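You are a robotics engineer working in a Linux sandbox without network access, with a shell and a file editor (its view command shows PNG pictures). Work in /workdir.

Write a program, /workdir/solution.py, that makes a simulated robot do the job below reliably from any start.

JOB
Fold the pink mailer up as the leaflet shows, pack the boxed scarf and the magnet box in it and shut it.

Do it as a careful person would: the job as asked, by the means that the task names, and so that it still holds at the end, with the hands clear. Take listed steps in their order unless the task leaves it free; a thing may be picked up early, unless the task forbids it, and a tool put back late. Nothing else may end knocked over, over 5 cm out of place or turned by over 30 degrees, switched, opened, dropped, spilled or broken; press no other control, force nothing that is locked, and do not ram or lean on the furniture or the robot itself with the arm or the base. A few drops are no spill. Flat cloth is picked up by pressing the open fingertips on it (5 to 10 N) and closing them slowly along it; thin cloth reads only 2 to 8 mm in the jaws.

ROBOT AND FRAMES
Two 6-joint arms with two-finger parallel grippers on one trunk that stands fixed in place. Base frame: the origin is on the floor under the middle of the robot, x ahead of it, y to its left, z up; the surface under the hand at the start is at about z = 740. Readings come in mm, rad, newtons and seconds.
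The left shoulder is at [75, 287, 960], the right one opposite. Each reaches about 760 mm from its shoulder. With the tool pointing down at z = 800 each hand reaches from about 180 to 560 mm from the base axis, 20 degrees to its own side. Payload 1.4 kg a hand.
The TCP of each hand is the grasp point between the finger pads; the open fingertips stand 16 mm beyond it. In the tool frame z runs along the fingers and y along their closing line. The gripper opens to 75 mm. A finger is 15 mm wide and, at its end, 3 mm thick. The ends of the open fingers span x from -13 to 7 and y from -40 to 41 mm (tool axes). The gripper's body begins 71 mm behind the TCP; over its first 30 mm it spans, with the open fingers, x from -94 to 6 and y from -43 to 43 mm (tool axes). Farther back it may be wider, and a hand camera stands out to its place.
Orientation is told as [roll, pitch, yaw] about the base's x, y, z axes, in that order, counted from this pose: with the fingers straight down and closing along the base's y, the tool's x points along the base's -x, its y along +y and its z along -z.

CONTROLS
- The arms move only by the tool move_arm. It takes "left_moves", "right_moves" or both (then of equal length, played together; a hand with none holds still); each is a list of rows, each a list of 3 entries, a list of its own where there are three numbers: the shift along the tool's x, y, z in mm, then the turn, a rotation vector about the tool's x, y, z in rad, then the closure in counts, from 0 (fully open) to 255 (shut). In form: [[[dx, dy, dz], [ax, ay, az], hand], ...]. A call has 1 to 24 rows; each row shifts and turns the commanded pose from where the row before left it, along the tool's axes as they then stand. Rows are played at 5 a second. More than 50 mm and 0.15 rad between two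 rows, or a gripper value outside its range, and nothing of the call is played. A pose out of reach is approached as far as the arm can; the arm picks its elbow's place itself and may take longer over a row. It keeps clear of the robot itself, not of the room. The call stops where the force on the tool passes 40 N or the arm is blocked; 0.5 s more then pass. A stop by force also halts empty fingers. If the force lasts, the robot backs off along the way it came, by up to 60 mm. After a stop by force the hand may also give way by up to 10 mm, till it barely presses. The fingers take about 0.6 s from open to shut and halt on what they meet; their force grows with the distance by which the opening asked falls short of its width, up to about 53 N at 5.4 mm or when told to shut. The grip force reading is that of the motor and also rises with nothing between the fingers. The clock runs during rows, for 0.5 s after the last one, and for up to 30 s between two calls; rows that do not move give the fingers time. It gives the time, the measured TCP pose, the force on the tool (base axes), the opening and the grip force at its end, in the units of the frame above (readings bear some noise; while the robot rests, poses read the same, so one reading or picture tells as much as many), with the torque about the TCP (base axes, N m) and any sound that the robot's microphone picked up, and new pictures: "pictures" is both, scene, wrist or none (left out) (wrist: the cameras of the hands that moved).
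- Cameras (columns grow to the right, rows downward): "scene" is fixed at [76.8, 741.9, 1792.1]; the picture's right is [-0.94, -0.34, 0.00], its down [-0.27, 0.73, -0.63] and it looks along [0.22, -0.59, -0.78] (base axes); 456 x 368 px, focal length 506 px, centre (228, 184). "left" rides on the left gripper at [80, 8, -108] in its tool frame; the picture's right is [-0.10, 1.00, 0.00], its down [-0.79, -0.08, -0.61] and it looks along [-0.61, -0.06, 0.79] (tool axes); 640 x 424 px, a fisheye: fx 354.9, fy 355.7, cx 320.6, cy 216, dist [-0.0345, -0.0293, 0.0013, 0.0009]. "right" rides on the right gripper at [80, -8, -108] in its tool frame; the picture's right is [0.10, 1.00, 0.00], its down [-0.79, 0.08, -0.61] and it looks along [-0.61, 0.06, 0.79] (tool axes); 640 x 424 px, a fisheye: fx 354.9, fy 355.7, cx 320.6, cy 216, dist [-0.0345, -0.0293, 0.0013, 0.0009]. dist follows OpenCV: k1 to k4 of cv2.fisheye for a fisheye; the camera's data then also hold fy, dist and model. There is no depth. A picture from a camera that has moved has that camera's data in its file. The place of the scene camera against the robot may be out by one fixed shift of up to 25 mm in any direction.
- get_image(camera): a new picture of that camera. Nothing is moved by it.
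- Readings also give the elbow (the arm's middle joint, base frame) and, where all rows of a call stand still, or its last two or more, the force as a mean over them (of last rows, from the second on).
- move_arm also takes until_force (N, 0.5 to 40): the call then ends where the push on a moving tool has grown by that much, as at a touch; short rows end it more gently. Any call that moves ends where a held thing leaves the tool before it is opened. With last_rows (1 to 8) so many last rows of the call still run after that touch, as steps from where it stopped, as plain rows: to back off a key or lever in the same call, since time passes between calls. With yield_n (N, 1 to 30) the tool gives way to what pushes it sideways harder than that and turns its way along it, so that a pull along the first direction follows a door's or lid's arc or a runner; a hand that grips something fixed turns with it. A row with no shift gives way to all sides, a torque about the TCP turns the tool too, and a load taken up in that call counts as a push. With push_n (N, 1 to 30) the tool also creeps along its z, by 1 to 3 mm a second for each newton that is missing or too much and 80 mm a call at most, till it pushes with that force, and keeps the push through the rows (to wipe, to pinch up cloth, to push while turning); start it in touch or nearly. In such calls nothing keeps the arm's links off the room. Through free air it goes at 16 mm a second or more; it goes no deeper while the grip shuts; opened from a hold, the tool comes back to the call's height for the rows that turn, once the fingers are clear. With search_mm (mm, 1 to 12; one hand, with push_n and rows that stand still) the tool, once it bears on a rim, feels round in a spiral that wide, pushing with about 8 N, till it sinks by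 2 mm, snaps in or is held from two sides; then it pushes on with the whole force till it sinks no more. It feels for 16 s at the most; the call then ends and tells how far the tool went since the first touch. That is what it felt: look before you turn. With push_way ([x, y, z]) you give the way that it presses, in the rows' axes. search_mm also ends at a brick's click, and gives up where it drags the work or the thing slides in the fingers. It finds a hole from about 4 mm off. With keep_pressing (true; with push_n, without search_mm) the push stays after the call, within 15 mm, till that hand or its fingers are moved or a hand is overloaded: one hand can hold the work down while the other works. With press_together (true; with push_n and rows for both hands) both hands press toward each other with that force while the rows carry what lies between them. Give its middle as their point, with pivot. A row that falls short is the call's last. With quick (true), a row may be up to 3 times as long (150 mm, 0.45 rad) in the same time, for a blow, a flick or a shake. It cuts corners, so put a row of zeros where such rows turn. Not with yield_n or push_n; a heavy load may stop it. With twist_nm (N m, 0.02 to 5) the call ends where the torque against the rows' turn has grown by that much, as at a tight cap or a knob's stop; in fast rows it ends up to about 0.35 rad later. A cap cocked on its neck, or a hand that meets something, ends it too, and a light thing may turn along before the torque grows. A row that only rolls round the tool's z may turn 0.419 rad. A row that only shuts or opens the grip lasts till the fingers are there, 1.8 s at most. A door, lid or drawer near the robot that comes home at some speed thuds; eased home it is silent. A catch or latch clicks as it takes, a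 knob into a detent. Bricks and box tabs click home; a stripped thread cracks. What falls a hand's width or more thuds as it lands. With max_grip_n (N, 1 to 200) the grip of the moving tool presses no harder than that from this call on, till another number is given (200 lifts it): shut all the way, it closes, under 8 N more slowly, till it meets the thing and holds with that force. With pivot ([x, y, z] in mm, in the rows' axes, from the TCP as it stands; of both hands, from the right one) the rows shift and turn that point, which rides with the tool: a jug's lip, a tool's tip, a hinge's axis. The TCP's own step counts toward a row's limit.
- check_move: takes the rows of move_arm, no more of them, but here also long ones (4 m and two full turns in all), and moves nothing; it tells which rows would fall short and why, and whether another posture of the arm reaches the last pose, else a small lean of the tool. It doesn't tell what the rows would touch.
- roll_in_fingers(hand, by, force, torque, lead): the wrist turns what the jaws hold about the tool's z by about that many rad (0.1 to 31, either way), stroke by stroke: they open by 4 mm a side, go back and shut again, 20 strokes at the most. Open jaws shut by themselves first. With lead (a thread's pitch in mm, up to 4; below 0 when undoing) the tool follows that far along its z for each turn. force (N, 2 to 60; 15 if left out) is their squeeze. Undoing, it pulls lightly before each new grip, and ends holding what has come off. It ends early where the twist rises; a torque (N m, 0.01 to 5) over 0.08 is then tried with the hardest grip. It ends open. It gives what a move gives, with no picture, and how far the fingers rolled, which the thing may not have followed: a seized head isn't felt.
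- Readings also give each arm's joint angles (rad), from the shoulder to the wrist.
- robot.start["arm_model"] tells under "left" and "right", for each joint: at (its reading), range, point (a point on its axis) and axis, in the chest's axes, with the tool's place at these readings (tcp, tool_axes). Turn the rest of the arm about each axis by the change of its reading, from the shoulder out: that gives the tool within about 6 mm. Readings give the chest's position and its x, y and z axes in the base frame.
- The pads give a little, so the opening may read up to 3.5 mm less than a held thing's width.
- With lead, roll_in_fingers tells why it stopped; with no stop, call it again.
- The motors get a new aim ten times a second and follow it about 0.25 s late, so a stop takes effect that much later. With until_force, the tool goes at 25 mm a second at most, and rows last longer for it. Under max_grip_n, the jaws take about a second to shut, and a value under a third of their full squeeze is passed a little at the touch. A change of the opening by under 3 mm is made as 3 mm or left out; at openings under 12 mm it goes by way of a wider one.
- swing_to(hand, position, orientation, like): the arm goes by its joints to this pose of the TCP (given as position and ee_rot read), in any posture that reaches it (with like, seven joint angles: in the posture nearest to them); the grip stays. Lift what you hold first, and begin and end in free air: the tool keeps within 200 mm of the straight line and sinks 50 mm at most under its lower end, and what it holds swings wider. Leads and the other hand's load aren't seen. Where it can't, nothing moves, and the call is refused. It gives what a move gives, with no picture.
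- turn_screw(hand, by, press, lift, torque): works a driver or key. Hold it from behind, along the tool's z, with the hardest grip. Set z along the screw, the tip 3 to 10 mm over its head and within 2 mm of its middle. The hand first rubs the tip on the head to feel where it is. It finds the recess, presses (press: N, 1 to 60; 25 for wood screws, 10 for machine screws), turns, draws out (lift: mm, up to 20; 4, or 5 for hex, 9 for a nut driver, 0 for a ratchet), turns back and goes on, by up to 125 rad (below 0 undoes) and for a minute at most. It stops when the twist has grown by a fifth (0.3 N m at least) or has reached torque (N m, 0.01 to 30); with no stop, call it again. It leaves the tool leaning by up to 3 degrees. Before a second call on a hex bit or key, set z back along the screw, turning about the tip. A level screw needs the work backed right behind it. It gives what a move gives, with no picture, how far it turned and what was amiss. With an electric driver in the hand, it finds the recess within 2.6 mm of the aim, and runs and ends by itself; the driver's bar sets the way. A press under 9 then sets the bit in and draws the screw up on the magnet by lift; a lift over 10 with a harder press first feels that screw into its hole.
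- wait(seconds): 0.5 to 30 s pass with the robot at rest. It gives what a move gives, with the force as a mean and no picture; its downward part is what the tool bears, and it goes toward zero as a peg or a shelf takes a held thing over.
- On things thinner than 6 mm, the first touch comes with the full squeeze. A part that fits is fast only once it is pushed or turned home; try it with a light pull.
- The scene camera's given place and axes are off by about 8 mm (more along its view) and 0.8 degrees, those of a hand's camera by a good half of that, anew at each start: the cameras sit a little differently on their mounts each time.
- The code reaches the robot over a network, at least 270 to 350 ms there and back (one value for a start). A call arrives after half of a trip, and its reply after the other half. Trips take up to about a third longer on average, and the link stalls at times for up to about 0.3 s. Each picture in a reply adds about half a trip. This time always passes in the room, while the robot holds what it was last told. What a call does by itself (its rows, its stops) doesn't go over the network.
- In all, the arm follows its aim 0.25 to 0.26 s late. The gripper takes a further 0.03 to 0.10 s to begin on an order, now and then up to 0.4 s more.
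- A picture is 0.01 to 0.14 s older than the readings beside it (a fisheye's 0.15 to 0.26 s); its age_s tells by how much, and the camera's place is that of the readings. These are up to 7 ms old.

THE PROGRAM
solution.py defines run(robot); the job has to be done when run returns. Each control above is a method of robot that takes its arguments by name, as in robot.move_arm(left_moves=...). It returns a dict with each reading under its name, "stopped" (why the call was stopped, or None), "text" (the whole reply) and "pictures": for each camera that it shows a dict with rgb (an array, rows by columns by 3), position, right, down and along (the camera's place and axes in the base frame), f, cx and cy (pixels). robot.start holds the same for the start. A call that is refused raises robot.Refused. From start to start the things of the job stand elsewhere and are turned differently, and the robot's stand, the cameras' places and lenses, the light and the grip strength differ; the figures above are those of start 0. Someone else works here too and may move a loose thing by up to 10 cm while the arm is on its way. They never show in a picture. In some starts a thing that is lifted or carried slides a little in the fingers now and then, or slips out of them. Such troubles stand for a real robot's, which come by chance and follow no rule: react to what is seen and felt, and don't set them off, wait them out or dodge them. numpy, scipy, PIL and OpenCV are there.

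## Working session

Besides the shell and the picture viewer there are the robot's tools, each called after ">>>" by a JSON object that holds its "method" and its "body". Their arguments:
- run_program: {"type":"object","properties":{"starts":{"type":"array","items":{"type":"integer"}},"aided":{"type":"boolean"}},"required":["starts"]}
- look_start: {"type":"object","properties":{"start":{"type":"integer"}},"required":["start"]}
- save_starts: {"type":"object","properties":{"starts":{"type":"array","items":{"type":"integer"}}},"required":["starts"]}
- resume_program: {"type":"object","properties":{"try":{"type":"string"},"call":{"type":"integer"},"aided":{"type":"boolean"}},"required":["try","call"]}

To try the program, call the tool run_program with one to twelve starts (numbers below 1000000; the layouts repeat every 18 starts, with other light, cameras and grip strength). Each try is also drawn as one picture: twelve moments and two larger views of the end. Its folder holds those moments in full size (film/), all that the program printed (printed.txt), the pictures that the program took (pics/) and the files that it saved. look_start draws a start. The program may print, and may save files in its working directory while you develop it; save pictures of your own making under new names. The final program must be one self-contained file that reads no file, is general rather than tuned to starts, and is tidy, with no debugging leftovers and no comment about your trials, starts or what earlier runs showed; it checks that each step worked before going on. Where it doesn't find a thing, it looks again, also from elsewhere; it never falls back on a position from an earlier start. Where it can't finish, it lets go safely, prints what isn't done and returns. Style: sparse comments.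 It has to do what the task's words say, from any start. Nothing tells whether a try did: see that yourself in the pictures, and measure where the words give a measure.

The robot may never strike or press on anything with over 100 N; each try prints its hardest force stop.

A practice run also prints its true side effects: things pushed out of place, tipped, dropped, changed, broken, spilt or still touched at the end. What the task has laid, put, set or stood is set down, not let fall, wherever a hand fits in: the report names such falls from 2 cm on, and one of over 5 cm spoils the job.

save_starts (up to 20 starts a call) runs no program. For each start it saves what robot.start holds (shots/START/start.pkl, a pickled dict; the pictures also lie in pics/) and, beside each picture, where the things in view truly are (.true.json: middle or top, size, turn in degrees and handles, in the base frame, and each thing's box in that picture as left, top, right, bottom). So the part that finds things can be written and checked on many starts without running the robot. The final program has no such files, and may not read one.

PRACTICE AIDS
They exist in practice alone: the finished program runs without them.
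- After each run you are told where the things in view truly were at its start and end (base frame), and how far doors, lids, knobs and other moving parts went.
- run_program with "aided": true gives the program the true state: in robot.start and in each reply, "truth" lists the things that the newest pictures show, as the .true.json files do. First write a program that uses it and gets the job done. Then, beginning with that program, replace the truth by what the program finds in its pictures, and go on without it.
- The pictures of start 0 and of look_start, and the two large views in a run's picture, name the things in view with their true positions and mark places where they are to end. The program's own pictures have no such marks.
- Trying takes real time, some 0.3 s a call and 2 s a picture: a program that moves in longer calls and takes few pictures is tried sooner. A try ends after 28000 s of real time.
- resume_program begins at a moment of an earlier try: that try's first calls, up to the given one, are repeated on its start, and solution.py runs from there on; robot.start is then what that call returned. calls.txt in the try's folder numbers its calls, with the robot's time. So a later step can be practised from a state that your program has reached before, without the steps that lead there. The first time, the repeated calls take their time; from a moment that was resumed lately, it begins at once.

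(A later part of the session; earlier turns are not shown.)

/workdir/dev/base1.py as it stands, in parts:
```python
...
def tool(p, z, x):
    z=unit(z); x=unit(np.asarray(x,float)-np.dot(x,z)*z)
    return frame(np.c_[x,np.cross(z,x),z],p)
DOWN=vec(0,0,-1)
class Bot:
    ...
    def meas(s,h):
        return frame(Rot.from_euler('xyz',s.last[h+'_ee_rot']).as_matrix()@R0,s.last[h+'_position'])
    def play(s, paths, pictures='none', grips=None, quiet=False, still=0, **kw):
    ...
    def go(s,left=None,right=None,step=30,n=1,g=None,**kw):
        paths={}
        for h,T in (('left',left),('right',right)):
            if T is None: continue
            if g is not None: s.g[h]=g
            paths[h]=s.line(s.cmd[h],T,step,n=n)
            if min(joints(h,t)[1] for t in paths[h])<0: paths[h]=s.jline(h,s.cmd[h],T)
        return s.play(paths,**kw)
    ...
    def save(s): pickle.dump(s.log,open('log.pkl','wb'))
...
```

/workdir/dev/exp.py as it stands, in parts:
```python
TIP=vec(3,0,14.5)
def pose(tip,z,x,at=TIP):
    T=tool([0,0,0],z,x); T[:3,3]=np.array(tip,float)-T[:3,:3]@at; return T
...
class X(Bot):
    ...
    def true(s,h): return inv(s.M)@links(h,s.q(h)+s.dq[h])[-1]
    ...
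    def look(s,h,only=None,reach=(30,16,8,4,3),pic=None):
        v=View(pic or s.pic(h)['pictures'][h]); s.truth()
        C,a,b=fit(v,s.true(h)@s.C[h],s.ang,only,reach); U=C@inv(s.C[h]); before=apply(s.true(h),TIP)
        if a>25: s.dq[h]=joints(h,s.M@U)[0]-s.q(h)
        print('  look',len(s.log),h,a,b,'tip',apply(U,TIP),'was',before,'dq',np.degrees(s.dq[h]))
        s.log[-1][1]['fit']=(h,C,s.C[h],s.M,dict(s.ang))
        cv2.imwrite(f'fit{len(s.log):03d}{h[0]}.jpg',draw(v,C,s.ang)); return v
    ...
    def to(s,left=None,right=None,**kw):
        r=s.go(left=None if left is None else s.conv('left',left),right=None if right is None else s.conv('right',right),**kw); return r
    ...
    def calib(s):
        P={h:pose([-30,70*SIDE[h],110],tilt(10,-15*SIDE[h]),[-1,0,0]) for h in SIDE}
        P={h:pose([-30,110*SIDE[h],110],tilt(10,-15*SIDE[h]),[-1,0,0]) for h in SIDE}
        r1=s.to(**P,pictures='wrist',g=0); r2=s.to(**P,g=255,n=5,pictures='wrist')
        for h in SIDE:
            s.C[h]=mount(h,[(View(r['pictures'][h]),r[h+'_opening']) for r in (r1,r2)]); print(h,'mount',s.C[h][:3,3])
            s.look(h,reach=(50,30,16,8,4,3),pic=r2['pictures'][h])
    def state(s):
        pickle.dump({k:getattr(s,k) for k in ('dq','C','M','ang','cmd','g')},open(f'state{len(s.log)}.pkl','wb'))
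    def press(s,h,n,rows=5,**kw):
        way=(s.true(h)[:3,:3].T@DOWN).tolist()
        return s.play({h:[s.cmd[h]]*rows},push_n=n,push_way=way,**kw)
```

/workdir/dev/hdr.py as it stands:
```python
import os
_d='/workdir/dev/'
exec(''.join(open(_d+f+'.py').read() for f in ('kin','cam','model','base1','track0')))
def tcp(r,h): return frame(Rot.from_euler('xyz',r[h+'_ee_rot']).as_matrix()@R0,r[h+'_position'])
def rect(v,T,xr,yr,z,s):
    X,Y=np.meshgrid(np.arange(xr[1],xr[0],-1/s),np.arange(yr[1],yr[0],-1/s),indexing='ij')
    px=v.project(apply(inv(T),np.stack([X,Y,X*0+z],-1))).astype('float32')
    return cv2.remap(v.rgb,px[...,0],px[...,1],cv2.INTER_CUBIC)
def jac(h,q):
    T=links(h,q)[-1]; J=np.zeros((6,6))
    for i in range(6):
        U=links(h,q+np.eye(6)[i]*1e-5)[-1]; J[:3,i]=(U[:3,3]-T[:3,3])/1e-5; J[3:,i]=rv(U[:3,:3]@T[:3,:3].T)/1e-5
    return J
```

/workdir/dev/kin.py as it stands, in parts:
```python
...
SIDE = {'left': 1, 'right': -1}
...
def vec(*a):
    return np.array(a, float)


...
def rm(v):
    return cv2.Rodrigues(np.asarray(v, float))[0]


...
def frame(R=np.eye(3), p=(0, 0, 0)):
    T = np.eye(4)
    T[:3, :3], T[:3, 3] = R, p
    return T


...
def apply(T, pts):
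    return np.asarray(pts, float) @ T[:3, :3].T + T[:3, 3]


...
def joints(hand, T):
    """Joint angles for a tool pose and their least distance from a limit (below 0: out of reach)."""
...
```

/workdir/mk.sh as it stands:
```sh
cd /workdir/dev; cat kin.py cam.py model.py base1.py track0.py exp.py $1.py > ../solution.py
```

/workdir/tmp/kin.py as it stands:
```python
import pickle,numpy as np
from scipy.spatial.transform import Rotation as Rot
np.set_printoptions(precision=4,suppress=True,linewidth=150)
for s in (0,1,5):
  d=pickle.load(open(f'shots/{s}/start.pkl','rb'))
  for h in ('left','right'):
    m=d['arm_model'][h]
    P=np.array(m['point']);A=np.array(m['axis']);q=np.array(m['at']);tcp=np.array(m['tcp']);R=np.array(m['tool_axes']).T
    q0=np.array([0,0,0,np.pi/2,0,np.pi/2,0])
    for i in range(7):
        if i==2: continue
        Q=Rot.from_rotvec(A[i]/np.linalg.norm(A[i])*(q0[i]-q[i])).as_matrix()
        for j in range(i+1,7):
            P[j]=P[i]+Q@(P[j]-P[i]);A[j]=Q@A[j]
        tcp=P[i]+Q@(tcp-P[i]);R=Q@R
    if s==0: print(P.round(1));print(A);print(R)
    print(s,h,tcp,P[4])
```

View /workdir/runs/008_start5/film.png

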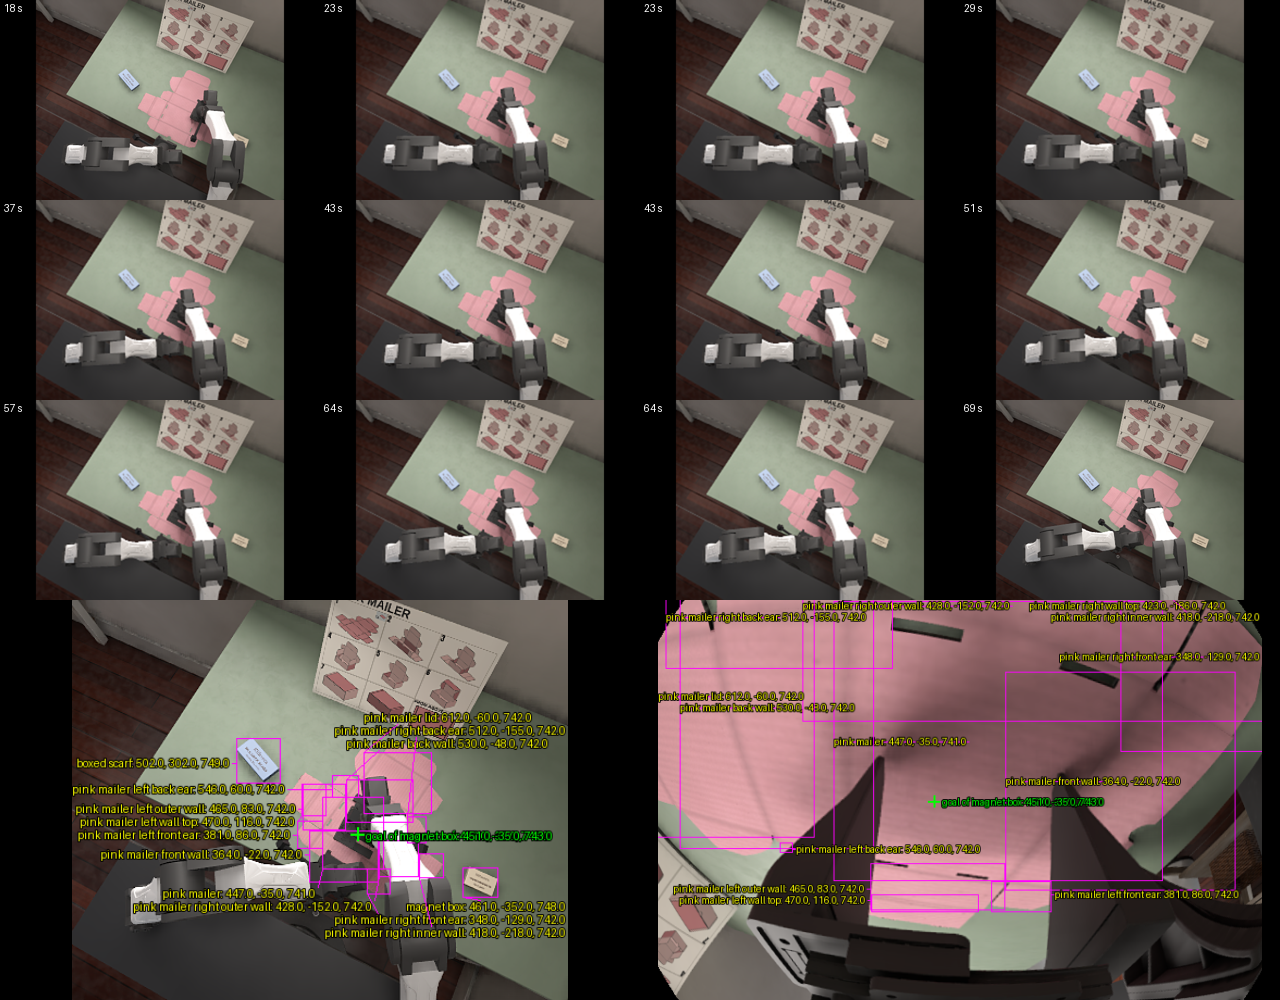

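View /workdir/runs/008_start5/fit022l.jpg

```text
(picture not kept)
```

```bash
cd /workdir; ls runs/002_start0/pics runs/003_start2/pics | head -60; cat dev/sheet.py; python -c "
import json
d=json.load(open('shots/0/pics/000_scene.true.json'))
for t in d['things'][16:]: print(t)
"
```

```text
runs/002_start0/pics:
000_left.json
000_left.png
000_right.json
000_right.png
000_scene.json
000_scene.png
001_left.json
001_left.png
001_right.json
001_right.png
001_scene.json
001_scene.png
002_left.json
002_left.png
003_left.json
003_left.png
004_left.json
004_left.png
005_left.json
005_left.png
007_left.json
007_left.png
007_right.json
007_right.png
007_scene.json
007_scene.png
008_left.json
008_left.png
008_scene.json
008_scene.png
009_right.json
009_right.png
009_scene.json
009_scene.png
010_left.json
010_left.png
011_right.json
011_right.png
011_scene.json
011_scene.png
012_left.json
012_left.png
013_right.json
013_right.png
013_scene.json
013_scene.png
014_left.json
014_left.png

runs/003_start2/pics:
000_left.json
000_left.png
000_right.json
000_right.png
000_scene.json
000_scene.png
002_right.json
002_right.png
003_left.json
import sys,cv2,numpy as np,glob,os
def sheet(files,out,cols=3,w=533):
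    ims=[]
    for f in files:
        im=cv2.imread(f) if isinstance(f,str) else f
        im=cv2.resize(im,(w,int(w*424/640)) if im.shape[1]==640 else (int(w*424/640*im.shape[1]/im.shape[0]),int(w*424/640)),interpolation=cv2.INTER_AREA)
        im=np.pad(im,((0,0),(0,max(0,w-im.shape[1])),(0,0)))[:,:w]
        if isinstance(f,str): cv2.putText(im,os.path.basename(f)[:-4],(4,14),0,.5,(0,255,255),1)
        ims.append(im)
    while len(ims)%cols: ims.append(ims[0]*0)
    cv2.imwrite(out,np.vstack([np.hstack(ims[i:i+cols]) for i in range(0,len(ims),cols)]))
if __name__=='__main__':
    sheet(sys.argv[3:],'tmp/a.png',int(sys.argv[1]),int(sys.argv[2]))
```

```bash
cd /workdir; cat > dev/e7.py <<'EOF'
def run(robot):
    b=X(robot)
    try: main(b)
    finally: b.save()
UP=vec(0,0,1)
def pinch_pose(I,u,xdir,roll,o):
    c,s=math.cos(math.radians(roll)),math.sin(math.radians(roll))
    d=-u*c+UP*s; z=-UP*c-u*s
    return pose(I+d*o/2,z,xdir)
def main(b):
    c=b.M[:3,3]
    h='left' if c[1]>-40 else 'right'; s=SIDE[h]
    b.calib()
    o='right' if h=='left' else 'left'
    b.go(**{o:tool([330,-250*s,950],DOWN,[-1,0,0])})
    jobs=[('front',vec(-114.3,45*s,0),vec(1,0,0),vec(0,s,0))]
    if c[0]>400: jobs=[('fear'+'LR'[s<0],vec(-80,134.5*s,0),vec(0,-s,0),vec(-1,0,0))]
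    if c[0]<350: jobs=[('inner'+'LR'[s<0],vec(0,214.7*s,0),vec(0,-s,0),vec(-1,0,0))]
    for name,E,u,xd in jobs:
      for top,grip in ((12,5),(25,5),(40,5)):
        I=E+u*70+UP*2.7
        b.to(**{h:pinch_pose(I+UP*50,u,xd,-3,75)},g=0)
        b.to(**{h:pinch_pose(I+UP*10,u,xd,-3,75)},still=3); b.look(h)
        b.to(**{h:pinch_pose(I+UP*4,u,xd,-3,75)},still=3)
        b.press(h,7,rows=8); b.look(h)
        T=b.true(h); print('tips',apply(T,TIP+[0,37.5,0]),apply(T,TIP-[0,37.5,0]))
        b.g[h]=60
        r=b.press(h,7,rows=8,max_grip_n=grip); b.look(h); op=r[h+'_opening']; print('grip',r[h+'_grip_force'])
        T=b.true(h); tips=[apply(T,TIP+[0,k*op/2,0]) for k in (1,-1)]; print('tips',*tips)
        I=max(tips,key=lambda p:p@u)
        ax=np.cross(-u,UP)
        done=0
        for stage in (top/2,top):
            T=b.true(h); M=b.meas(h); op=b.last[h+'_opening']
            k=1 if T[:3,1]@u>0 else -1
            piv=TIP+[0,k*op/2,0]; a=T[:3,:3].T@ax; n=math.ceil((stage-done)/2.5)
            P=[]
            for i in range(1,n+1):
                R=rm(a*math.radians((stage-done)*i/n)); P.append(M@frame(R,piv-R@piv))
            b.cmd[h]=M
            b.play({h:P},push_n=7,push_way=(T[:3,:3].T@DOWN).tolist()); done=stage
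            b.look(h,only=['floor','back','lid','outerL','outerR','bearL','bearR'])
            T=b.true(h); op=b.last[h+'_opening']; print('tips',*[apply(T,TIP+[0,k*op/2,0]) for k in (1,-1)])
        b.g[h]=0; b.play({h:[b.cmd[h]]*3}); b.play({h:[frame(p=UP*15*k)@b.cmd[h] for k in (1,2,3)]}); b.look(h)
        b.last=b.r.wait(seconds=3); b.look(h)
        if b.ang.get(name,0)>6: break
    b.state()
EOF
sh mk.sh e7
```

```text
(no output)
```

>>> {"method": "run_program", "body": {"starts": [9,1,0], "aided": true}}

```text
start 9: the program ran to its end; ended at 94 s after 54 calls; force stops 0; side effects: none; picture: runs/009_start9/film.png
truly, at the start (base frame, mm): pink mailer middle [381.0, 70.0, 741.0], turned -90.0 degrees; boxed scarf middle [460.0, 415.0, 749.0], turned -60.0 degrees; pink mailer inside top [385.0, 70.0, 743.0], turned -90.0 degrees; magnet box middle [408.0, -241.0, 748.0], turned -82.0 degrees; pink mailer left front ear middle [298.0, 179.0, 741.0], turned to -0.0 degrees (shut 90.0, open 0.0); pink mailer right front ear middle [298.0, -39.0, 741.0], turned to -0.0 degrees (shut 90.0, open 0.0); pink mailer left outer wall middle [381.0, 189.0, 741.0], turned to -0.0 degrees (shut 90.0, open 0.0); pink mailer left wall top middle [381.0, 223.0, 741.0], turned to 0.0 degrees (shut 90.0, open 0.0); pink mailer front wall middle [297.0, 70.0, 741.0], turned to 0.0 degrees (shut 90.0, open 0.0); pink mailer right outer wall middle [381.0, -49.0, 741.0], turned to -0.0 degrees (shut 90.0, open 0.0); pink mailer right wall top middle [381.0, -83.0, 741.0], turned to 0.0 degrees (shut 90.0, open 0.0); pink mailer left inner wall middle [381.0, 256.0, 741.0], turned to 0.0 degrees (shut 90.0, open 0.0); pink mailer right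 inner wall middle [381.0, -116.0, 741.0], turned to 0.0 degrees (shut 90.0, open 0.0); pink mailer left back ear middle [464.0, 179.0, 741.0], turned to 0.0 degrees (shut 90.0, open 0.0); pink mailer right back ear middle [464.0, -39.0, 741.0], turned to 0.0 degrees (shut 90.0, open 0.0); pink mailer back wall middle [466.0, 70.0, 741.0], turned to -0.0 degrees (shut 90.0, open 0.0)
truly, at the end (base frame, mm): pink mailer middle [389.0, 72.0, 742.0], turned -88.0 degrees; boxed scarf middle [460.0, 415.0, 749.0], turned -60.0 degrees; pink mailer inside top [393.0, 72.0, 743.0], turned -88.0 degrees; magnet box middle [408.0, -241.0, 748.0], turned -82.0 degrees; pink mailer front wall middle [305.0, 69.0, 742.0], turned to 0.1 degrees (shut 90.0, open 0.0); pink mailer left front ear middle [302.0, 178.0, 742.0], turned to 0.0 degrees (shut 90.0, open 0.0); pink mailer left outer wall middle [385.0, 191.0, 742.0], turned to 0.1 degrees (shut 90.0, open 0.0); pink mailer left wall top middle [383.0, 225.0, 742.0], turned to -0.0 degrees (shut 90.0, open 0.0); pink mailer right front ear middle [310.0, -40.0, 742.0], turned to 0.1 degrees (shut 90.0, open 0.0); pink mailer back wall middle [474.0, 76.0, 742.0], turned to -0.0 degrees (shut 90.0, open 0.0); pink mailer left inner wall middle [382.0, 258.0, 742.0], turned to -0.0 degrees (shut 90.0, open 0.0); pink mailer left back ear middle [468.0, 184.0, 742.0], turned to 0.0 degrees (shut 90.0, open 0.0); pink mailer right outer wall middle [394.0, -47.0, 742.0], turned to 0.0 degrees (shut 90.0, open 0.0); pink mailer right wall top middle [395.0, -80.0, 742.0], turned to -0.0 degrees (shut 90.0, open 0.0); pink mailer right back ear middle [476.0, -33.0, 742.0], turned to 0.0 degrees (shut 90.0, open 0.0); pink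 mailer right inner wall middle [396.0, -114.0, 742.0], turned to -0.0 degrees (shut 90.0, open 0.0)
truly, parts that move: pink mailer left front ear turns from 90 (shut) to 0 (open) degrees: -0 at the start, -0 to -0 on the way, 0 at the end; pink mailer right front ear turns from 90 (shut) to 0 (open) degrees: -0 at the start, -0 to 0.1 on the way, 0.1 at the end; pink mailer left outer wall turns from 90 (shut) to 0 (open) degrees: -0 at the start, -0 to 0.1 on the way, 0.1 at the end; pink mailer left wall top turns from 90 (shut) to 0 (open) degrees: 0 at the start, 0 to 0 on the way, -0 at the end; pink mailer front wall turns from 90 (shut) to 0 (open) degrees: 0 at the start, 0 to 0.6 on the way, 0.1 at the end; pink mailer right outer wall turns from 90 (shut) to 0 (open) degrees: -0 at the start, -0 to 0.1 on the way, 0 at the end; pink mailer right wall top turns from 90 (shut) to 0 (open) degrees: 0 at the start, 0 to 0 on the way, -0 at the end; pink mailer left inner wall turns from 90 (shut) to 0 (open) degrees: 0 at the start, 0 to 0 on the way, -0 at the end
.4] err [-0.5 -2.4 -7.5] [-1.4  0.3 -0.4] F [0.2, -0.5, -3.2] o 74.8
    truth {} ([387.0, 72.0, 742.0], -89.0, 0)
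  look 34 left 179 187 tip [-81.9  39.1  49.4] was [-80.1  39.7  53.3] dq [-1.9  3.2 -3.9  5.2  0.1 -2.3]
    truth {} ([387.0, 72.0, 742.0], -89.0, 0)
  look 35 left 184 192 tip [-82.2  39.4  50. ] was [-83.2  40.   50.8] dq [-1.9  3.2 -3.9  4.9  0.1 -2.3]
36 left t 65.3 p [289.4 102.2 802.2] err [-7.7 -0.5 -5.3] [-0.9  2.9 -1.6] F [2.8, -2.2, -2.4] o 74.8
37 left t 67.1 p [295.   98.  766.5] err [-2.4 -4.4 -2.6] [-1.7  1.3 -1.1] F [-0.6, 1.6, 2.4] o 74.8
    truth {} ([387.0, 72.0, 742.0], -89.0, 0)
  look 38 left 159 167 tip [-84.9  45.3   6.9] was [-84.5  40.1   7.7] dq [-3.   2.7 -2.8  4.4 -0.9 -3.4]
39 left t 69.3 p [293.6  93.7 761.3] err [-4.  -3.1 -3. ] [-1.4  1.6 -1. ] F [-2.8, 4.4, 3.3] o 74.8
40 left t 71.7 p [294.3  94.7 759.8] err [0. 0. 0.] [0. 0. 0.] F [-2.6, 2.1, 9.3] o 74.8
    truth {} ([387.0, 72.0, 742.0], -89.0, 0)
  look 41 left 136 147 tip [-86.   41.9   1.1] was [-85.3  42.6   0.1] dq [-2.7  2.5 -2.7  4.5 -0.8 -3.4]
tips [-48.5  41.3   2.4] [-123.5   42.5   -0.2]
42 left t 79.5 p [295.5  94.7 759.8] err [0. 0. 0.] [0. 0. 0.] F [-2.0, -0.2, 11.3] o 62.2
    truth {} ([386.0, 72.0, 742.0], -88.0, 0)
  look 43 left 139 148 tip [-82.8  41.9   1.2] was [-83.   43.4   1.1] dq [-2.6  2.7 -3.1  4.6 -0.6 -2.5]
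grip 4.5
tips [-51.8  41.3   2.4] [-113.9   42.4   -0.1]
44 left t 82.5 p [302.2  96.8 764.8] err [0. 0. 0.] [0. 0. 0.] F [-2.7, 0.8, 8.1] o 57.5
    truth {} ([389.0, 73.0, 741.0], -88.0, 0)
  look 45 left 64 67 tip [-84.1  41.5   9.8] was [-85.3  43.    9.2] dq [-2.   2.6 -3.4  4.6  0.3 -2.3]
tips [-56.6  41.1   1.7] [-111.7   41.9   18. ]
46 left t 85.5 p [309.7  99.2 767.8] err [0. 0. 0.] [0. 0. 0.] F [-0.8, 2.4, 7.7] o 57.5
    truth {} ([389.0, 73.0, 741.0], -88.0, 0)
  look 47 left 23 26 tip [-78.3  42.5  22.4] was [-82.5  43.9  17. ] dq [-2.   2.6 -3.4  4.6  0.3 -2.3]
tips [-59.6  43.4  -0.4] [-105.5   44.5   34.3]
48 left t 87.7 p [304.3  99.4 772.8] err [-5.4  0.2  5. ] [0.1 2.  0.4] F [-2.1, 1.4, 10.3] o 74.5
49 left t 89.1 p [311.   94.9 802.3] err [  1.3  -4.3 -10.5] [-1.8 -0.  -0.2] F [1.1, -1.2, -2.0] o 74.5
    truth {} ([389.0, 72.0, 742.0], -88.0, 0)
  look 50 left 167 172 tip [-79.9  37.2  53.1] was [-80.9  40.   51.8] dq [-1.8  3.6 -5.2  5.8  0.1 -1.6]
    truth {} ([389.0, 72.0, 742.0], -88.0, 0)
  look 51 left 166 172 tip [-80.   37.3  54.1] was [-80.7  37.6  54.8] dq [-1.8  3.6 -5.2  5.7  0.1 -1.6]

start 1: the program ran to its end; ended at 83 s after 50 calls; force stops 0; side effects: mailer front is still touched; picture: runs/009_start1/film.png
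truly, at the start (base frame, mm): pink mailer middle [431.0, 20.0, 741.0], turned -90.0 degrees; boxed scarf middle [508.0, 365.0, 749.0], turned -76.0 degrees; pink mailer inside top [435.0, 20.0, 743.0], turned -90.0 degrees; magnet box middle [501.0, -305.0, 748.0], turned -91.0 degrees; pink mailer right front ear middle [348.0, -89.0, 741.0], turned to -0.0 degrees (shut 90.0, open 0.0); pink mailer front wall middle [347.0, 20.0, 741.0], turned to 0.0 degrees (shut 90.0, open 0.0); pink mailer right outer wall middle [431.0, -99.0, 741.0], turned to -0.0 degrees (shut 90.0, open 0.0); pink mailer right wall top middle [431.0, -133.0, 741.0], turned to 0.0 degrees (shut 90.0, open 0.0); pink mailer right inner wall middle [431.0, -166.0, 741.0], turned to 0.0 degrees (shut 90.0, open 0.0); pink mailer left front ear middle [348.0, 129.0, 741.0], turned to -0.0 degrees (shut 90.0, open 0.0); pink mailer right back ear middle [514.0, -88.0, 741.0], turned to 0.0 degrees (shut 90.0, open 0.0); pink mailer back wall middle [516.0, 20.0, 741.0], turned to -0.0 degrees (shut 90.0, open 0.0); pink mailer left outer wall middle [431.0, 139.0, 741.0], turned to -0.0 degrees (shut 90.0, open 0.0); pink mailer left wall top middle [431.0, 173.0, 741.0], turned to 0.0 degrees (shut 90.0, open 0.0); pink mailer left inner wall middle [431.0, 206.0, 741.0], turned to 0.0 degrees (shut 90.0, open 0.0); pink mailer left back ear middle [514.0, 129.0, 741.0], turned to 0.0 degrees (shut 90.0, open 0.0)
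truly, at the end (base frame, mm): pink mailer middle [430.0, 8.0, 742.0], turned -90.0 degrees; boxed scarf middle [508.0, 365.0, 749.0], turned -76.0 degrees; pink mailer inside top [434.0, 8.0, 743.0], turned -90.0 degrees; magnet box middle [501.0, -305.0, 748.0], turned -91.0 degrees; pink mailer left front ear middle [347.0, 117.0, 743.0], turned to 4.8 degrees (shut 90.0, open 0.0); pink mailer left outer wall middle [430.0, 127.0, 742.0], turned to 0.1 degrees (shut 90.0, open 0.0); pink mailer front wall middle [346.0, 9.0, 741.0], turned to 0.0 degrees (shut 90.0, open 0.0); pink mailer left wall top middle [431.0, 161.0, 742.0], turned to -0.0 degrees (shut 90.0, open 0.0); pink mailer left inner wall middle [431.0, 195.0, 742.0], turned to -0.0 degrees (shut 90.0, open 0.0); pink mailer left back ear middle [514.0, 117.0, 742.0], turned to 0.0 degrees (shut 90.0, open 0.0); pink mailer back wall middle [515.0, 8.0, 742.0], turned to -0.0 degrees (shut 90.0, open 0.0); pink mailer right front ear middle [347.0, -100.0, 742.0], turned to 0.0 degrees (shut 90.0, open 0.0); pink mailer right outer wall middle [430.0, -111.0, 742.0], turned to -0.0 degrees (shut 90.0, open 0.0); pink mailer right inner wall middle [430.0, -178.0, 742.0], turned to 0.0 degrees (shut 90.0, open 0.0); pink mailer left lid wing middle [598.0, 108.0, 742.0], turned to 0.0 degrees (shut 90.0, open 0.0); pink mailer right wall top middle [430.0, -144.0, 742.0], turned to 0.0 degrees (shut 90.0, open 0.0)
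truly, parts that move: pink mailer right front ear turns from 90 (shut) to 0 (open) degrees: -0 at the start, -0 to -0 on the way, 0 at the end; pink mailer front wall turns from 90 (shut) to 0 (open) degrees: 0 at the start, 0 to 0.1 on the way, 0 at the end; pink mailer right outer wall turns from 90 (shut) to 0 (open) degrees: -0 at the start, -0 to 0.1 on the way, -0 at the end; pink mailer right wall top turns from 90 (shut) to 0 (open) degrees: 0 at the start, 0 to 0 on the way, 0 at the end; pink mailer right inner wall turns from 90 (shut) to 0 (open) degrees: 0 at the start, 0 to 0 on the way, 0 at the end; pink mailer left front ear turns from 90 (shut) to 0 (open) degrees: -0 at the start, -0 to 22.5 on the way, 4.8 at the end; pink mailer right back ear turns from 90 (shut) to 0 (open) degrees: 0 at the start, 0 to 0 on the way, 0 at the end; pink mailer back wall turns from 90 (shut) to 0 (open) degrees: -0 at the start, -0.1 to -0 on the way, -0 at the end
, -90.0, 0)
  look 31 left 59 60 tip [-79.  105.2  14.9] was [-78.5 104.7  15. ] dq [ 0.6 -1.5  2.5 -3.8  0.1  0.1]
tips [-78.8 131.9  25.7] [-79.3  78.4   4.1]
32 left t 54.3 p [353.1 123.8 775.3] err [-0.2  5.6  4. ] [ 1.9  0.1 -0.1] F [6.7, -1.5, 14.5] o 74.0
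33 left t 55.9 p [355.3 114.8 805.3] err [  2.   -3.4 -11. ] [-0.4 -1.   0.9] F [1.7, 1.0, -2.8] o 74.6
    truth {} ([431.0, 13.0, 742.0], -90.0, 0)
  look 34 left 211 216 tip [-77.9 102.6  47.1] was [-76.9 101.5  48.5] dq [ 0.6 -1.5  2.8 -4.   0.2 -0.1]
    truth {} ([431.0, 13.0, 742.0], -90.0, 0)
  look 35 left 219 221 tip [-77.8 102.2  47.7] was [-79.1 103.4  48.2] dq [ 0.7 -1.3  2.6 -4.1  0.2 -0. ]
36 left t 62.7 p [349.5 122.2 801. ] err [-2.9  1.8 -7.7] [1.7 0.3 2.2] F [4.9, -2.9, -1.1] o 74.6
37 left t 64.6 p [352.1 117.1 762. ] err [-0.5 -3.2 -5.8] [-0.  -0.4  1.8] F [-1.4, 0.7, 2.8] o 74.6
    truth {} ([431.0, 13.0, 742.0], -90.0, 0)
  look 38 left 163 169 tip [-79.6  98.8   6.2] was [-80.5  98.6   5.2] dq [ 0.7 -1.4  2.4 -3.9  0.4 -0.3]
39 left t 66.9 p [351.  117.2 757.8] err [-0.8 -3.  -2.9] [ 0.2 -0.4  1.5] F [0.5, 0.3, 7.1] o 74.6
40 left t 69.3 p [350.8 117.1 757.5] err [0. 0. 0.] [0. 0. 0.] F [1.0, -1.0, 9.9] o 74.6
    truth {} ([431.0, 13.0, 742.0], -90.0, 0)
  look 41 left 160 164 tip [-80.1  99.1   1.9] was [-81.   98.8   1.7] dq [ 0.6 -1.5  2.4 -4.   0.4 -0.3]
tips [-81.1 136.6  -0. ] [-79.2  61.7   3.9]
42 left t 73.2 p [349.7 119.4 757.2] err [0. 0. 0.] [0. 0. 0.] F [2.1, 1.7, 8.4] o 59.0
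    truth {} ([431.0, 11.0, 742.0], -89.0, 0)
  look 43 left 185 186 tip [-80.6 104.8   1.8] was [-79.5 104.9   1.6] dq [ 0.7 -1.7  2.8 -4.2  0.5  0.4]
grip 5.2
tips [-81.1 134.3   0.4] [-80.2  75.4   3.1]
44 left t 76.2 p [351.5 112.7 768.3] err [0. 0. 0.] [0. 0. 0.] F [-0.5, 3.6, 11.7] o 57.8
    truth {'fearL': 4.8} ([430.0, 8.0, 742.0], -90.0, 0)
  look 45 left 72 73 tip [-81.  103.3  11.8] was [-79.1 103.5  11.8] dq [ 0.8 -1.8  3.  -4.2  0.4  0.3]
tips [-81.2 131.   20. ] [-80.8  75.6   3.7]
46 left t 79.2 p [353.  103.7 779.3] err [0. 0. 0.] [0. 0. 0.] F [-1.3, 2.1, 10.8] o 57.6
    truth {'fearL': 4.8} ([430.0, 8.0, 742.0], -90.0, 0)
  look 47 left 47 48 tip [-80.1  98.   22. ] was [-79.   97.8  23.2] dq [ 0.7 -1.7  3.1 -4.2 -0.   0.3]
tips [-80.  121.1  39.2] [-80.2  74.9   4.8]
48 left t 82.7 p [353.7 109.  786.6] err [0.7 5.3 7.3] [ 1.9 -0.2 -0.9] F [1.3, -0.3, 3.5] o 74.6
UNREACH left [353.  103.7 824.3] (array([0.7, 1.1, 1. , 1.6, 2. , 0.8]), np.float64(-0.02650801139901926))

start 0: the program ran to its end; ended at 99 s after 54 calls; force stops 0; side effects: none; picture: runs/009_start0/film.png
truly, at the start (base frame, mm): pink mailer middle [331.0, -80.0, 741.0], turned -90.0 degrees; boxed scarf middle [385.0, 270.0, 749.0], turned -118.0 degrees; pink mailer inside top [335.0, -80.0, 743.0], turned -90.0 degrees; magnet box middle [381.0, -399.0, 748.0], turned -89.0 degrees; pink mailer right front ear middle [248.0, -189.0, 741.0], turned to -0.0 degrees (shut 90.0, open 0.0); pink mailer left front ear middle [248.0, 29.0, 741.0], turned to -0.0 degrees (shut 90.0, open 0.0); pink mailer right outer wall middle [331.0, -199.0, 741.0], turned to -0.0 degrees (shut 90.0, open 0.0); pink mailer right wall top middle [331.0, -233.0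, 741.0], turned to 0.0 degrees (shut 90.0, open 0.0); pink mailer left wall top middle [331.0, 73.0, 741.0], turned to 0.0 degrees (shut 90.0, open 0.0); pink mailer left outer wall middle [331.0, 39.0, 741.0], turned to -0.0 degrees (shut 90.0, open 0.0); pink mailer left inner wall middle [331.0, 106.0, 741.0], turned to 0.0 degrees (shut 90.0, open 0.0); pink mailer front wall middle [247.0, -80.0, 741.0], turned to 0.0 degrees (shut 90.0, open 0.0); pink mailer right inner wall middle [331.0, -266.0, 741.0], turned to 0.0 degrees (shut 90.0, open 0.0); pink mailer right back ear middle [414.0, -189.0, 741.0], turned to 0.0 degrees (shut 90.0, open 0.0); pink mailer back wall middle [416.0, -80.0, 741.0], turned to -0.0 degrees (shut 90.0, open 0.0); pink mailer left back ear middle [414.0, 29.0, 741.0], turned to 0.0 degrees (shut 90.0, open 0.0)
truly, at the end (base frame, mm): pink mailer middle [326.0, -77.0, 742.0], turned -89.0 degrees; boxed scarf middle [385.0, 270.0, 749.0], turned -118.0 degrees; pink mailer inside top [330.0, -77.0, 743.0], turned -89.0 degrees; magnet box middle [381.0, -399.0, 748.0], turned -89.0 degrees; pink mailer right inner wall middle [330.0, -263.0, 746.0], turned to 8.6 degrees (shut 90.0, open 0.0); pink mailer right wall top middle [330.0, -230.0, 742.0], turned to -0.4 degrees (shut 90.0, open 0.0); pink mailer right outer wall middle [329.0, -196.0, 742.0], turned to 0.0 degrees (shut 90.0, open 0.0); pink mailer right back ear middle [412.0, -184.0, 742.0], turned to 0.4 degrees (shut 90.0, open 0.0); pink mailer right front ear middle [246.0, -188.0, 742.0], turned to 0.6 degrees (shut 90.0, open 0.0); pink mailer right lid wing middle [496.0, -173.0, 742.0], turned to 0.0 degrees (shut 90.0, open 0.0); pink mailer back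 wall middle [411.0, -75.0, 742.0], turned to 0.0 degrees (shut 90.0, open 0.0); pink mailer front wall middle [242.0, -79.0, 742.0], turned to 0.0 degrees (shut 90.0, open 0.0); pink mailer lid middle [494.0, -73.0, 742.0], turned to -0.0 degrees (shut 90.0, open 0.0); pink mailer left inner wall middle [322.0, 109.0, 742.0], turned to -0.0 degrees (shut 90.0, open 0.0); pink mailer left wall top middle [323.0, 76.0, 742.0], turned to -0.0 degrees (shut 90.0, open 0.0); pink mailer left outer wall middle [324.0, 42.0, 742.0], turned to 0.0 degrees (shut 90.0, open 0.0)
truly, parts that move: pink mailer right front ear turns from 90 (shut) to 0 (open) degrees: -0 at the start, -0 to 0.6 on the way, 0.6 at the end; pink mailer left front ear turns from 90 (shut) to 0 (open) degrees: -0 at the start, -0 to -0 on the way, -0 at the end; pink mailer right outer wall turns from 90 (shut) to 0 (open) degrees: -0 at the start, -0.2 to -0 on the way, 0 at the end; pink mailer right wall top turns from 90 (shut) to 0 (open) degrees: 0 at the start, -0.6 to 10.2 on the way, -0.4 at the end; pink mailer left wall top turns from 90 (shut) to 0 (open) degrees: 0 at the start, 0 to 0 on the way, -0 at the end; pink mailer left outer wall turns from 90 (shut) to 0 (open) degrees: -0 at the start, -0 to -0 on the way, 0 at the end; pink mailer left inner wall turns from 90 (shut) to 0 (open) degrees: 0 at the start, 0 to 0 on the way, -0 at the end; pink mailer front wall turns from 90 (shut) to 0 (open) degrees: 0 at the start, 0 to 0 on the way, 0 at the end
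] dq [-0.6  0.7 -0.9  0.5 -0.   0.8]
    truth {} ([328.0, -77.0, 742.0], -89.0, 0)
  look 35 right 129 134 tip [   2.9 -183.2   53.6] was [   1.8 -183.6   54.4] dq [-0.6  0.7 -0.7 -0.  -0.1  0.7]
36 right t 67.5 p [ 329.3 -261.9  801.5] err [-1.2 -4.  -4.7] [-2.1  0.  -1.7] F [4.1, 1.0, -2.2] o 75.0
37 right t 69.4 p [ 330.8 -259.   763.6] err [ 0.2 -1.1 -2.9] [-0.7 -0.4 -1.1] F [-3.3, -0.4, 2.5] o 75.0
    truth {} ([328.0, -77.0, 742.0], -89.0, 0)
  look 38 right 139 159 tip [  -0.8 -180.9    9.3] was [   0.2 -183.4    7.8] dq [-0.3  0.7 -1.1  0.8 -0.2  1. ]
39 right t 71.7 p [ 332.6 -261.2  756.3] err [ 1.  -0.9 -2.8] [-0.6 -0.2 -0.9] F [-0.7, 0.5, 4.6] o 75.0
40 right t 74.1 p [ 332.4 -261.3  755.8] err [0. 0. 0.] [0. 0. 0.] F [2.4, 0.2, 9.9] o 74.9
    truth {} ([328.0, -77.0, 742.0], -89.0, 0)
  look 41 right 174 180 tip [   0.9 -182.4    2.1] was [   0.8 -183.3    1.3] dq [-0.1  0.3 -0.9  0.6 -0.1  1.3]
tips [   1.5 -145.     3.6] [   0.2 -219.9    0.6]
42 right t 82.0 p [ 332.  -262.1  755.8] err [0. 0. 0.] [0. 0. 0.] F [3.7, 0.2, 10.0] o 64.8
    truth {'innerR': 0.7} ([327.0, -80.0, 742.0], -89.0, 0)
  look 43 right 148 151 tip [   0.7 -181.9    2. ] was [   1.6 -180.3    2.1] dq [-0.4  0.3 -0.7  0.7 -0.2  1.1]
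grip 4.1
tips [   1.2 -149.5    3.3] [   0.1 -214.3    0.7]
44 right t 85.1 p [ 331.7 -254.3  766.3] err [0. 0. 0.] [0. 0. 0.] F [-0.4, -0.9, 14.6] o 61.8
    truth {'topR': 6.9, 'innerR': 14.4} ([326.0, -79.0, 741.0], -89.0, 0)
  look 45 right 41 43 tip [   0.8 -180.8   12.2] was [   1.3 -179.8   12.8] dq [-0.6  0.1 -0.2  0.1 -0.2  1.2]
tips [   1.1 -151.2    3.3] [   0.5 -210.4   21.1]
46 right t 88.7 p [ 330.1 -245.4  774.2] err [0. 0. 0.] [0. 0. 0.] F [-2.0, -0.8, 8.0] o 56.6
    truth {'innerR': 8.6} ([326.0, -77.0, 741.0], -89.0, 0)
  look 47 right 26 28 tip [  -0.1 -177.9   23.8] was [  -0.8 -178.7   22. ] dq [-0.3  0.2 -0.7  0.9  0.3  1.9]
tips [   0.2 -155.7    6.3] [  -0.4 -200.2   41.3]
48 right t 91.8 p [ 330.4 -250.   780.5] err [ 0.3 -4.6  6.3] [-1.9  0.3  0.8] F [1.4, 0.7, 5.3] o 74.5
49 right t 93.3 p [ 333.4 -246.   812.6] err [ 3.3 -0.6 -6.6] [-0.  -1.6 -0.2] F [0.5, 0.8, -2.2] o 74.8
    truth {'innerR': 8.6} ([326.0, -77.0, 742.0], -89.0, 0)
  look 50 right 94 98 tip [   2.5 -179.6   59.7] was [   3.4 -178.7   62.4] dq [-0.6  0.4 -0.4  0.3 -0.2  0.9]
    truth {'innerR': 8.6} ([326.0, -77.0, 742.0], -89.0, 0)
  look 51 right 84 89 tip [   2.5 -179.8   60.2] was [   1.3 -180.1   61.1] dq [-0.7  0.4 -0.4 -0.1 -0.3  0.9]
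```

```bash
cd /workdir; for s in 9 1 0; do echo == $s; grep -E "truth|tips|grip|!" runs/009_start$s/printed.txt | cut -c1-170 | uniq | tail -n +2; done
```

```text
== 9
tips [-44.7  46.6   2.8] [-119.6   46.8   -0.1]
    truth {} ([381.0, 70.0, 742.0], -90.0, 0)
grip 4.3
tips [-55.9  46.9   2.4] [-113.9   46.7   -0.1]
    truth {} ([386.0, 71.0, 742.0], -90.0, 0)
tips [-56.7  46.9   2.4] [-114.2   46.9    4.4]
    truth {} ([386.0, 71.0, 742.0], -90.0, 0)
tips [-56.7  47.    2.5] [-113.6   46.7   10.5]
    truth {} ([386.0, 71.0, 742.0], -90.0, 0)
tips [-46.7  41.3   2.5] [-121.7   42.7   -0.2]
    truth {} ([384.0, 71.0, 742.0], -89.0, 0)
grip 5.9
tips [-49.   41.3   2.3] [-113.8   42.6   -0.3]
    truth {} ([387.0, 72.0, 742.0], -89.0, 0)
tips [-53.3  41.5   2.6] [-109.8   42.5   11.1]
    truth {} ([387.0, 72.0, 742.0], -89.0, 0)
tips [-53.2  42.    4.3] [-106.1   42.9   25.1]
    truth {} ([387.0, 72.0, 742.0], -89.0, 0)
tips [-48.5  41.3   2.4] [-123.5   42.5   -0.2]
    truth {} ([386.0, 72.0, 742.0], -88.0, 0)
grip 4.5
tips [-51.8  41.3   2.4] [-113.9   42.4   -0.1]
    truth {} ([389.0, 73.0, 741.0], -88.0, 0)
tips [-56.6  41.1   1.7] [-111.7   41.9   18. ]
    truth {} ([389.0, 73.0, 741.0], -88.0, 0)
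tips [-59.6  43.4  -0.4] [-105.5   44.5   34.3]
    truth {} ([389.0, 72.0, 742.0], -88.0, 0)
== 1
tips [-80.9 138.1   0.3] [-81.   63.2   4.2]
    truth {} ([432.0, 19.0, 742.0], -90.0, 0)
grip 3.1
tips [-81.  134.3   0.5] [-81.5  75.7   2.9]
    truth {'fearL': 6.6} ([431.0, 18.0, 742.0], -90.0, 0)
tips [-82.1 134.1   6.8] [-82.5  75.6   3.6]
    truth {'fearL': 13.8} ([431.0, 18.0, 742.0], -90.0, 0)
tips [-82.9 132.7  13. ] [-83.2  75.2   3.7]
    truth {} ([431.0, 17.0, 742.0], -90.0, 0)
tips [-79.9 138.3   0.3] [-78.3  63.3   3.4]
    truth {} ([431.0, 16.0, 742.0], -90.0, 0)
grip 6.0
tips [-79.8 134.2   0.4] [-79.   74.4   3.1]
    truth {} ([431.0, 13.0, 742.0], -90.0, 0)
tips [-79.9 135.2  13.3] [-79.6  78.4   3.3]
    truth {} ([431.0, 13.0, 742.0], -90.0, 0)
tips [-78.8 131.9  25.7] [-79.3  78.4   4.1]
    truth {} ([431.0, 13.0, 742.0], -90.0, 0)
tips [-81.1 136.6  -0. ] [-79.2  61.7   3.9]
    truth {} ([431.0, 11.0, 742.0], -89.0, 0)
grip 5.2
tips [-81.1 134.3   0.4] [-80.2  75.4   3.1]
    truth {'fearL': 4.8} ([430.0, 8.0, 742.0], -90.0, 0)
tips [-81.2 131.   20. ] [-80.8  75.6   3.7]
    truth {'fearL': 4.8} ([430.0, 8.0, 742.0], -90.0, 0)
tips [-80.  121.1  39.2] [-80.2  74.9   4.8]
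== 0
tips [  -0.5 -142.7    5.1] [  -1.  -217.5    0.6]
    truth {} ([331.0, -80.0, 742.0], -90.0, 0)
grip 5.8
tips [  -1.1 -156.4    3.4] [  -1.2 -214.5    0.8]
    truth {'innerR': 5.4} ([330.0, -79.0, 742.0], -90.0, 0)
tips [  -0.8 -155.5    2.4] [  -0.7 -213.5    5.1]
    truth {'topR': 1.2, 'innerR': 10.1} ([330.0, -79.0, 742.0], -90.0, 0)
tips [  -0.9 -155.9    3.2] [  -0.7 -213.1   11.8]
    truth {} ([330.0, -76.0, 742.0], -90.0, 0)
    truth {} ([330.0, -76.0, 741.0], -90.0, 0)
tips [   1.6 -146.     3.3] [   0.6 -221.     0.7]
    truth {} ([329.0, -79.0, 742.0], -90.0, 0)
grip 3.7
tips [   1.3 -149.8    3.3] [   0.5 -214.4    0.7]
    truth {'topR': 4.8, 'innerR': 7.7} ([328.0, -78.0, 742.0], -89.0, 0)
tips [   1.2 -151.6    2.7] [   0.8 -212.2   12.7]
    truth {'topR': 10.2, 'innerR': 15.6} ([328.0, -78.0, 742.0], -89.0, 0)
tips [   1.  -152.     4.1] [   0.8 -208.7   27. ]
    truth {} ([328.0, -77.0, 742.0], -89.0, 0)
tips [   1.5 -145.     3.6] [   0.2 -219.9    0.6]
    truth {'innerR': 0.7} ([327.0, -80.0, 742.0], -89.0, 0)
grip 4.1
tips [   1.2 -149.5    3.3] [   0.1 -214.3    0.7]
    truth {'topR': 6.9, 'innerR': 14.4} ([326.0, -79.0, 741.0], -89.0, 0)
tips [   1.1 -151.2    3.3] [   0.5 -210.4   21.1]
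    truth {'innerR': 8.6} ([326.0, -77.0, 741.0], -89.0, 0)
tips [   0.2 -155.7    6.3] [  -0.4 -200.2   41.3]
    truth {'innerR': 8.6} ([326.0, -77.0, 742.0], -89.0, 0)
```

```bash
cd /workdir; cat > tmp/fr.py <<'EOF'
exec(open('dev/hdr.py').read())
import glob
rows=[]
for f in sorted(glob.glob('runs/*/log.pkl')):
    L=pickle.load(open(f,'rb'))
    prev=None
    for e in L:
        if not isinstance(e,tuple) or not isinstance(e[0],dict): continue
        cmd,r=e
        if prev is not None and r.get('clock')!=prev[1].get('clock'):
            for h in SIDE:
                if h+'_position' not in r or h not in cmd: continue
                qc=joints(h,cmd[h])[0]; qp=joints(h,prev[0][h])[0]; q=joints(h,tcp(r,h))[0]
                if np.abs(qc-q).max()<1e-5 or np.abs(qc-qp).max()<1e-4 or r[h+'_position'][2]<775: continue
                if np.abs(joints(h,tcp(prev[1],h))[0]-qp).max()<1e-5: continue
                rows.append((f,h,np.degrees(qc-qp),np.degrees(q-qc),q))
        prev=e
print(len(rows))
import collections
for f in sorted(set(r[0] for r in rows)):
  for h in SIDE:
    R=[r for r in rows if r[0]==f and r[1]==h]
    if len(R)<5: continue
    s=''
    for j in range(6):
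        d=np.array([r[2][j] for r in R]); e=np.array([r[3][j] for r in R])
        p,m=e[d>2],e[d<-2]
        s+=' | %5.2f(%.2f) %5.2f(%.2f)'%(np.median(p) if len(p) else 9,p.std() if len(p) else 0,np.median(m) if len(m) else 9,m.std() if len(m) else 0)
    print(f[5:15],h[0],len(R),s)
EOF
python tmp/fr.py
```

```text
Traceback (most recent call last):
  File "/workdir/tmp/fr.py", line 13, in <module>
    qc=joints(h,cmd[h])[0]; qp=joints(h,prev[0][h])[0]; q=joints(h,tcp(r,h))[0]
       ~~~~~~^^^^^^^^^^
  File "<string>", line 73, in joints
TypeError: tuple indices must be integers or slices, not tuple
```

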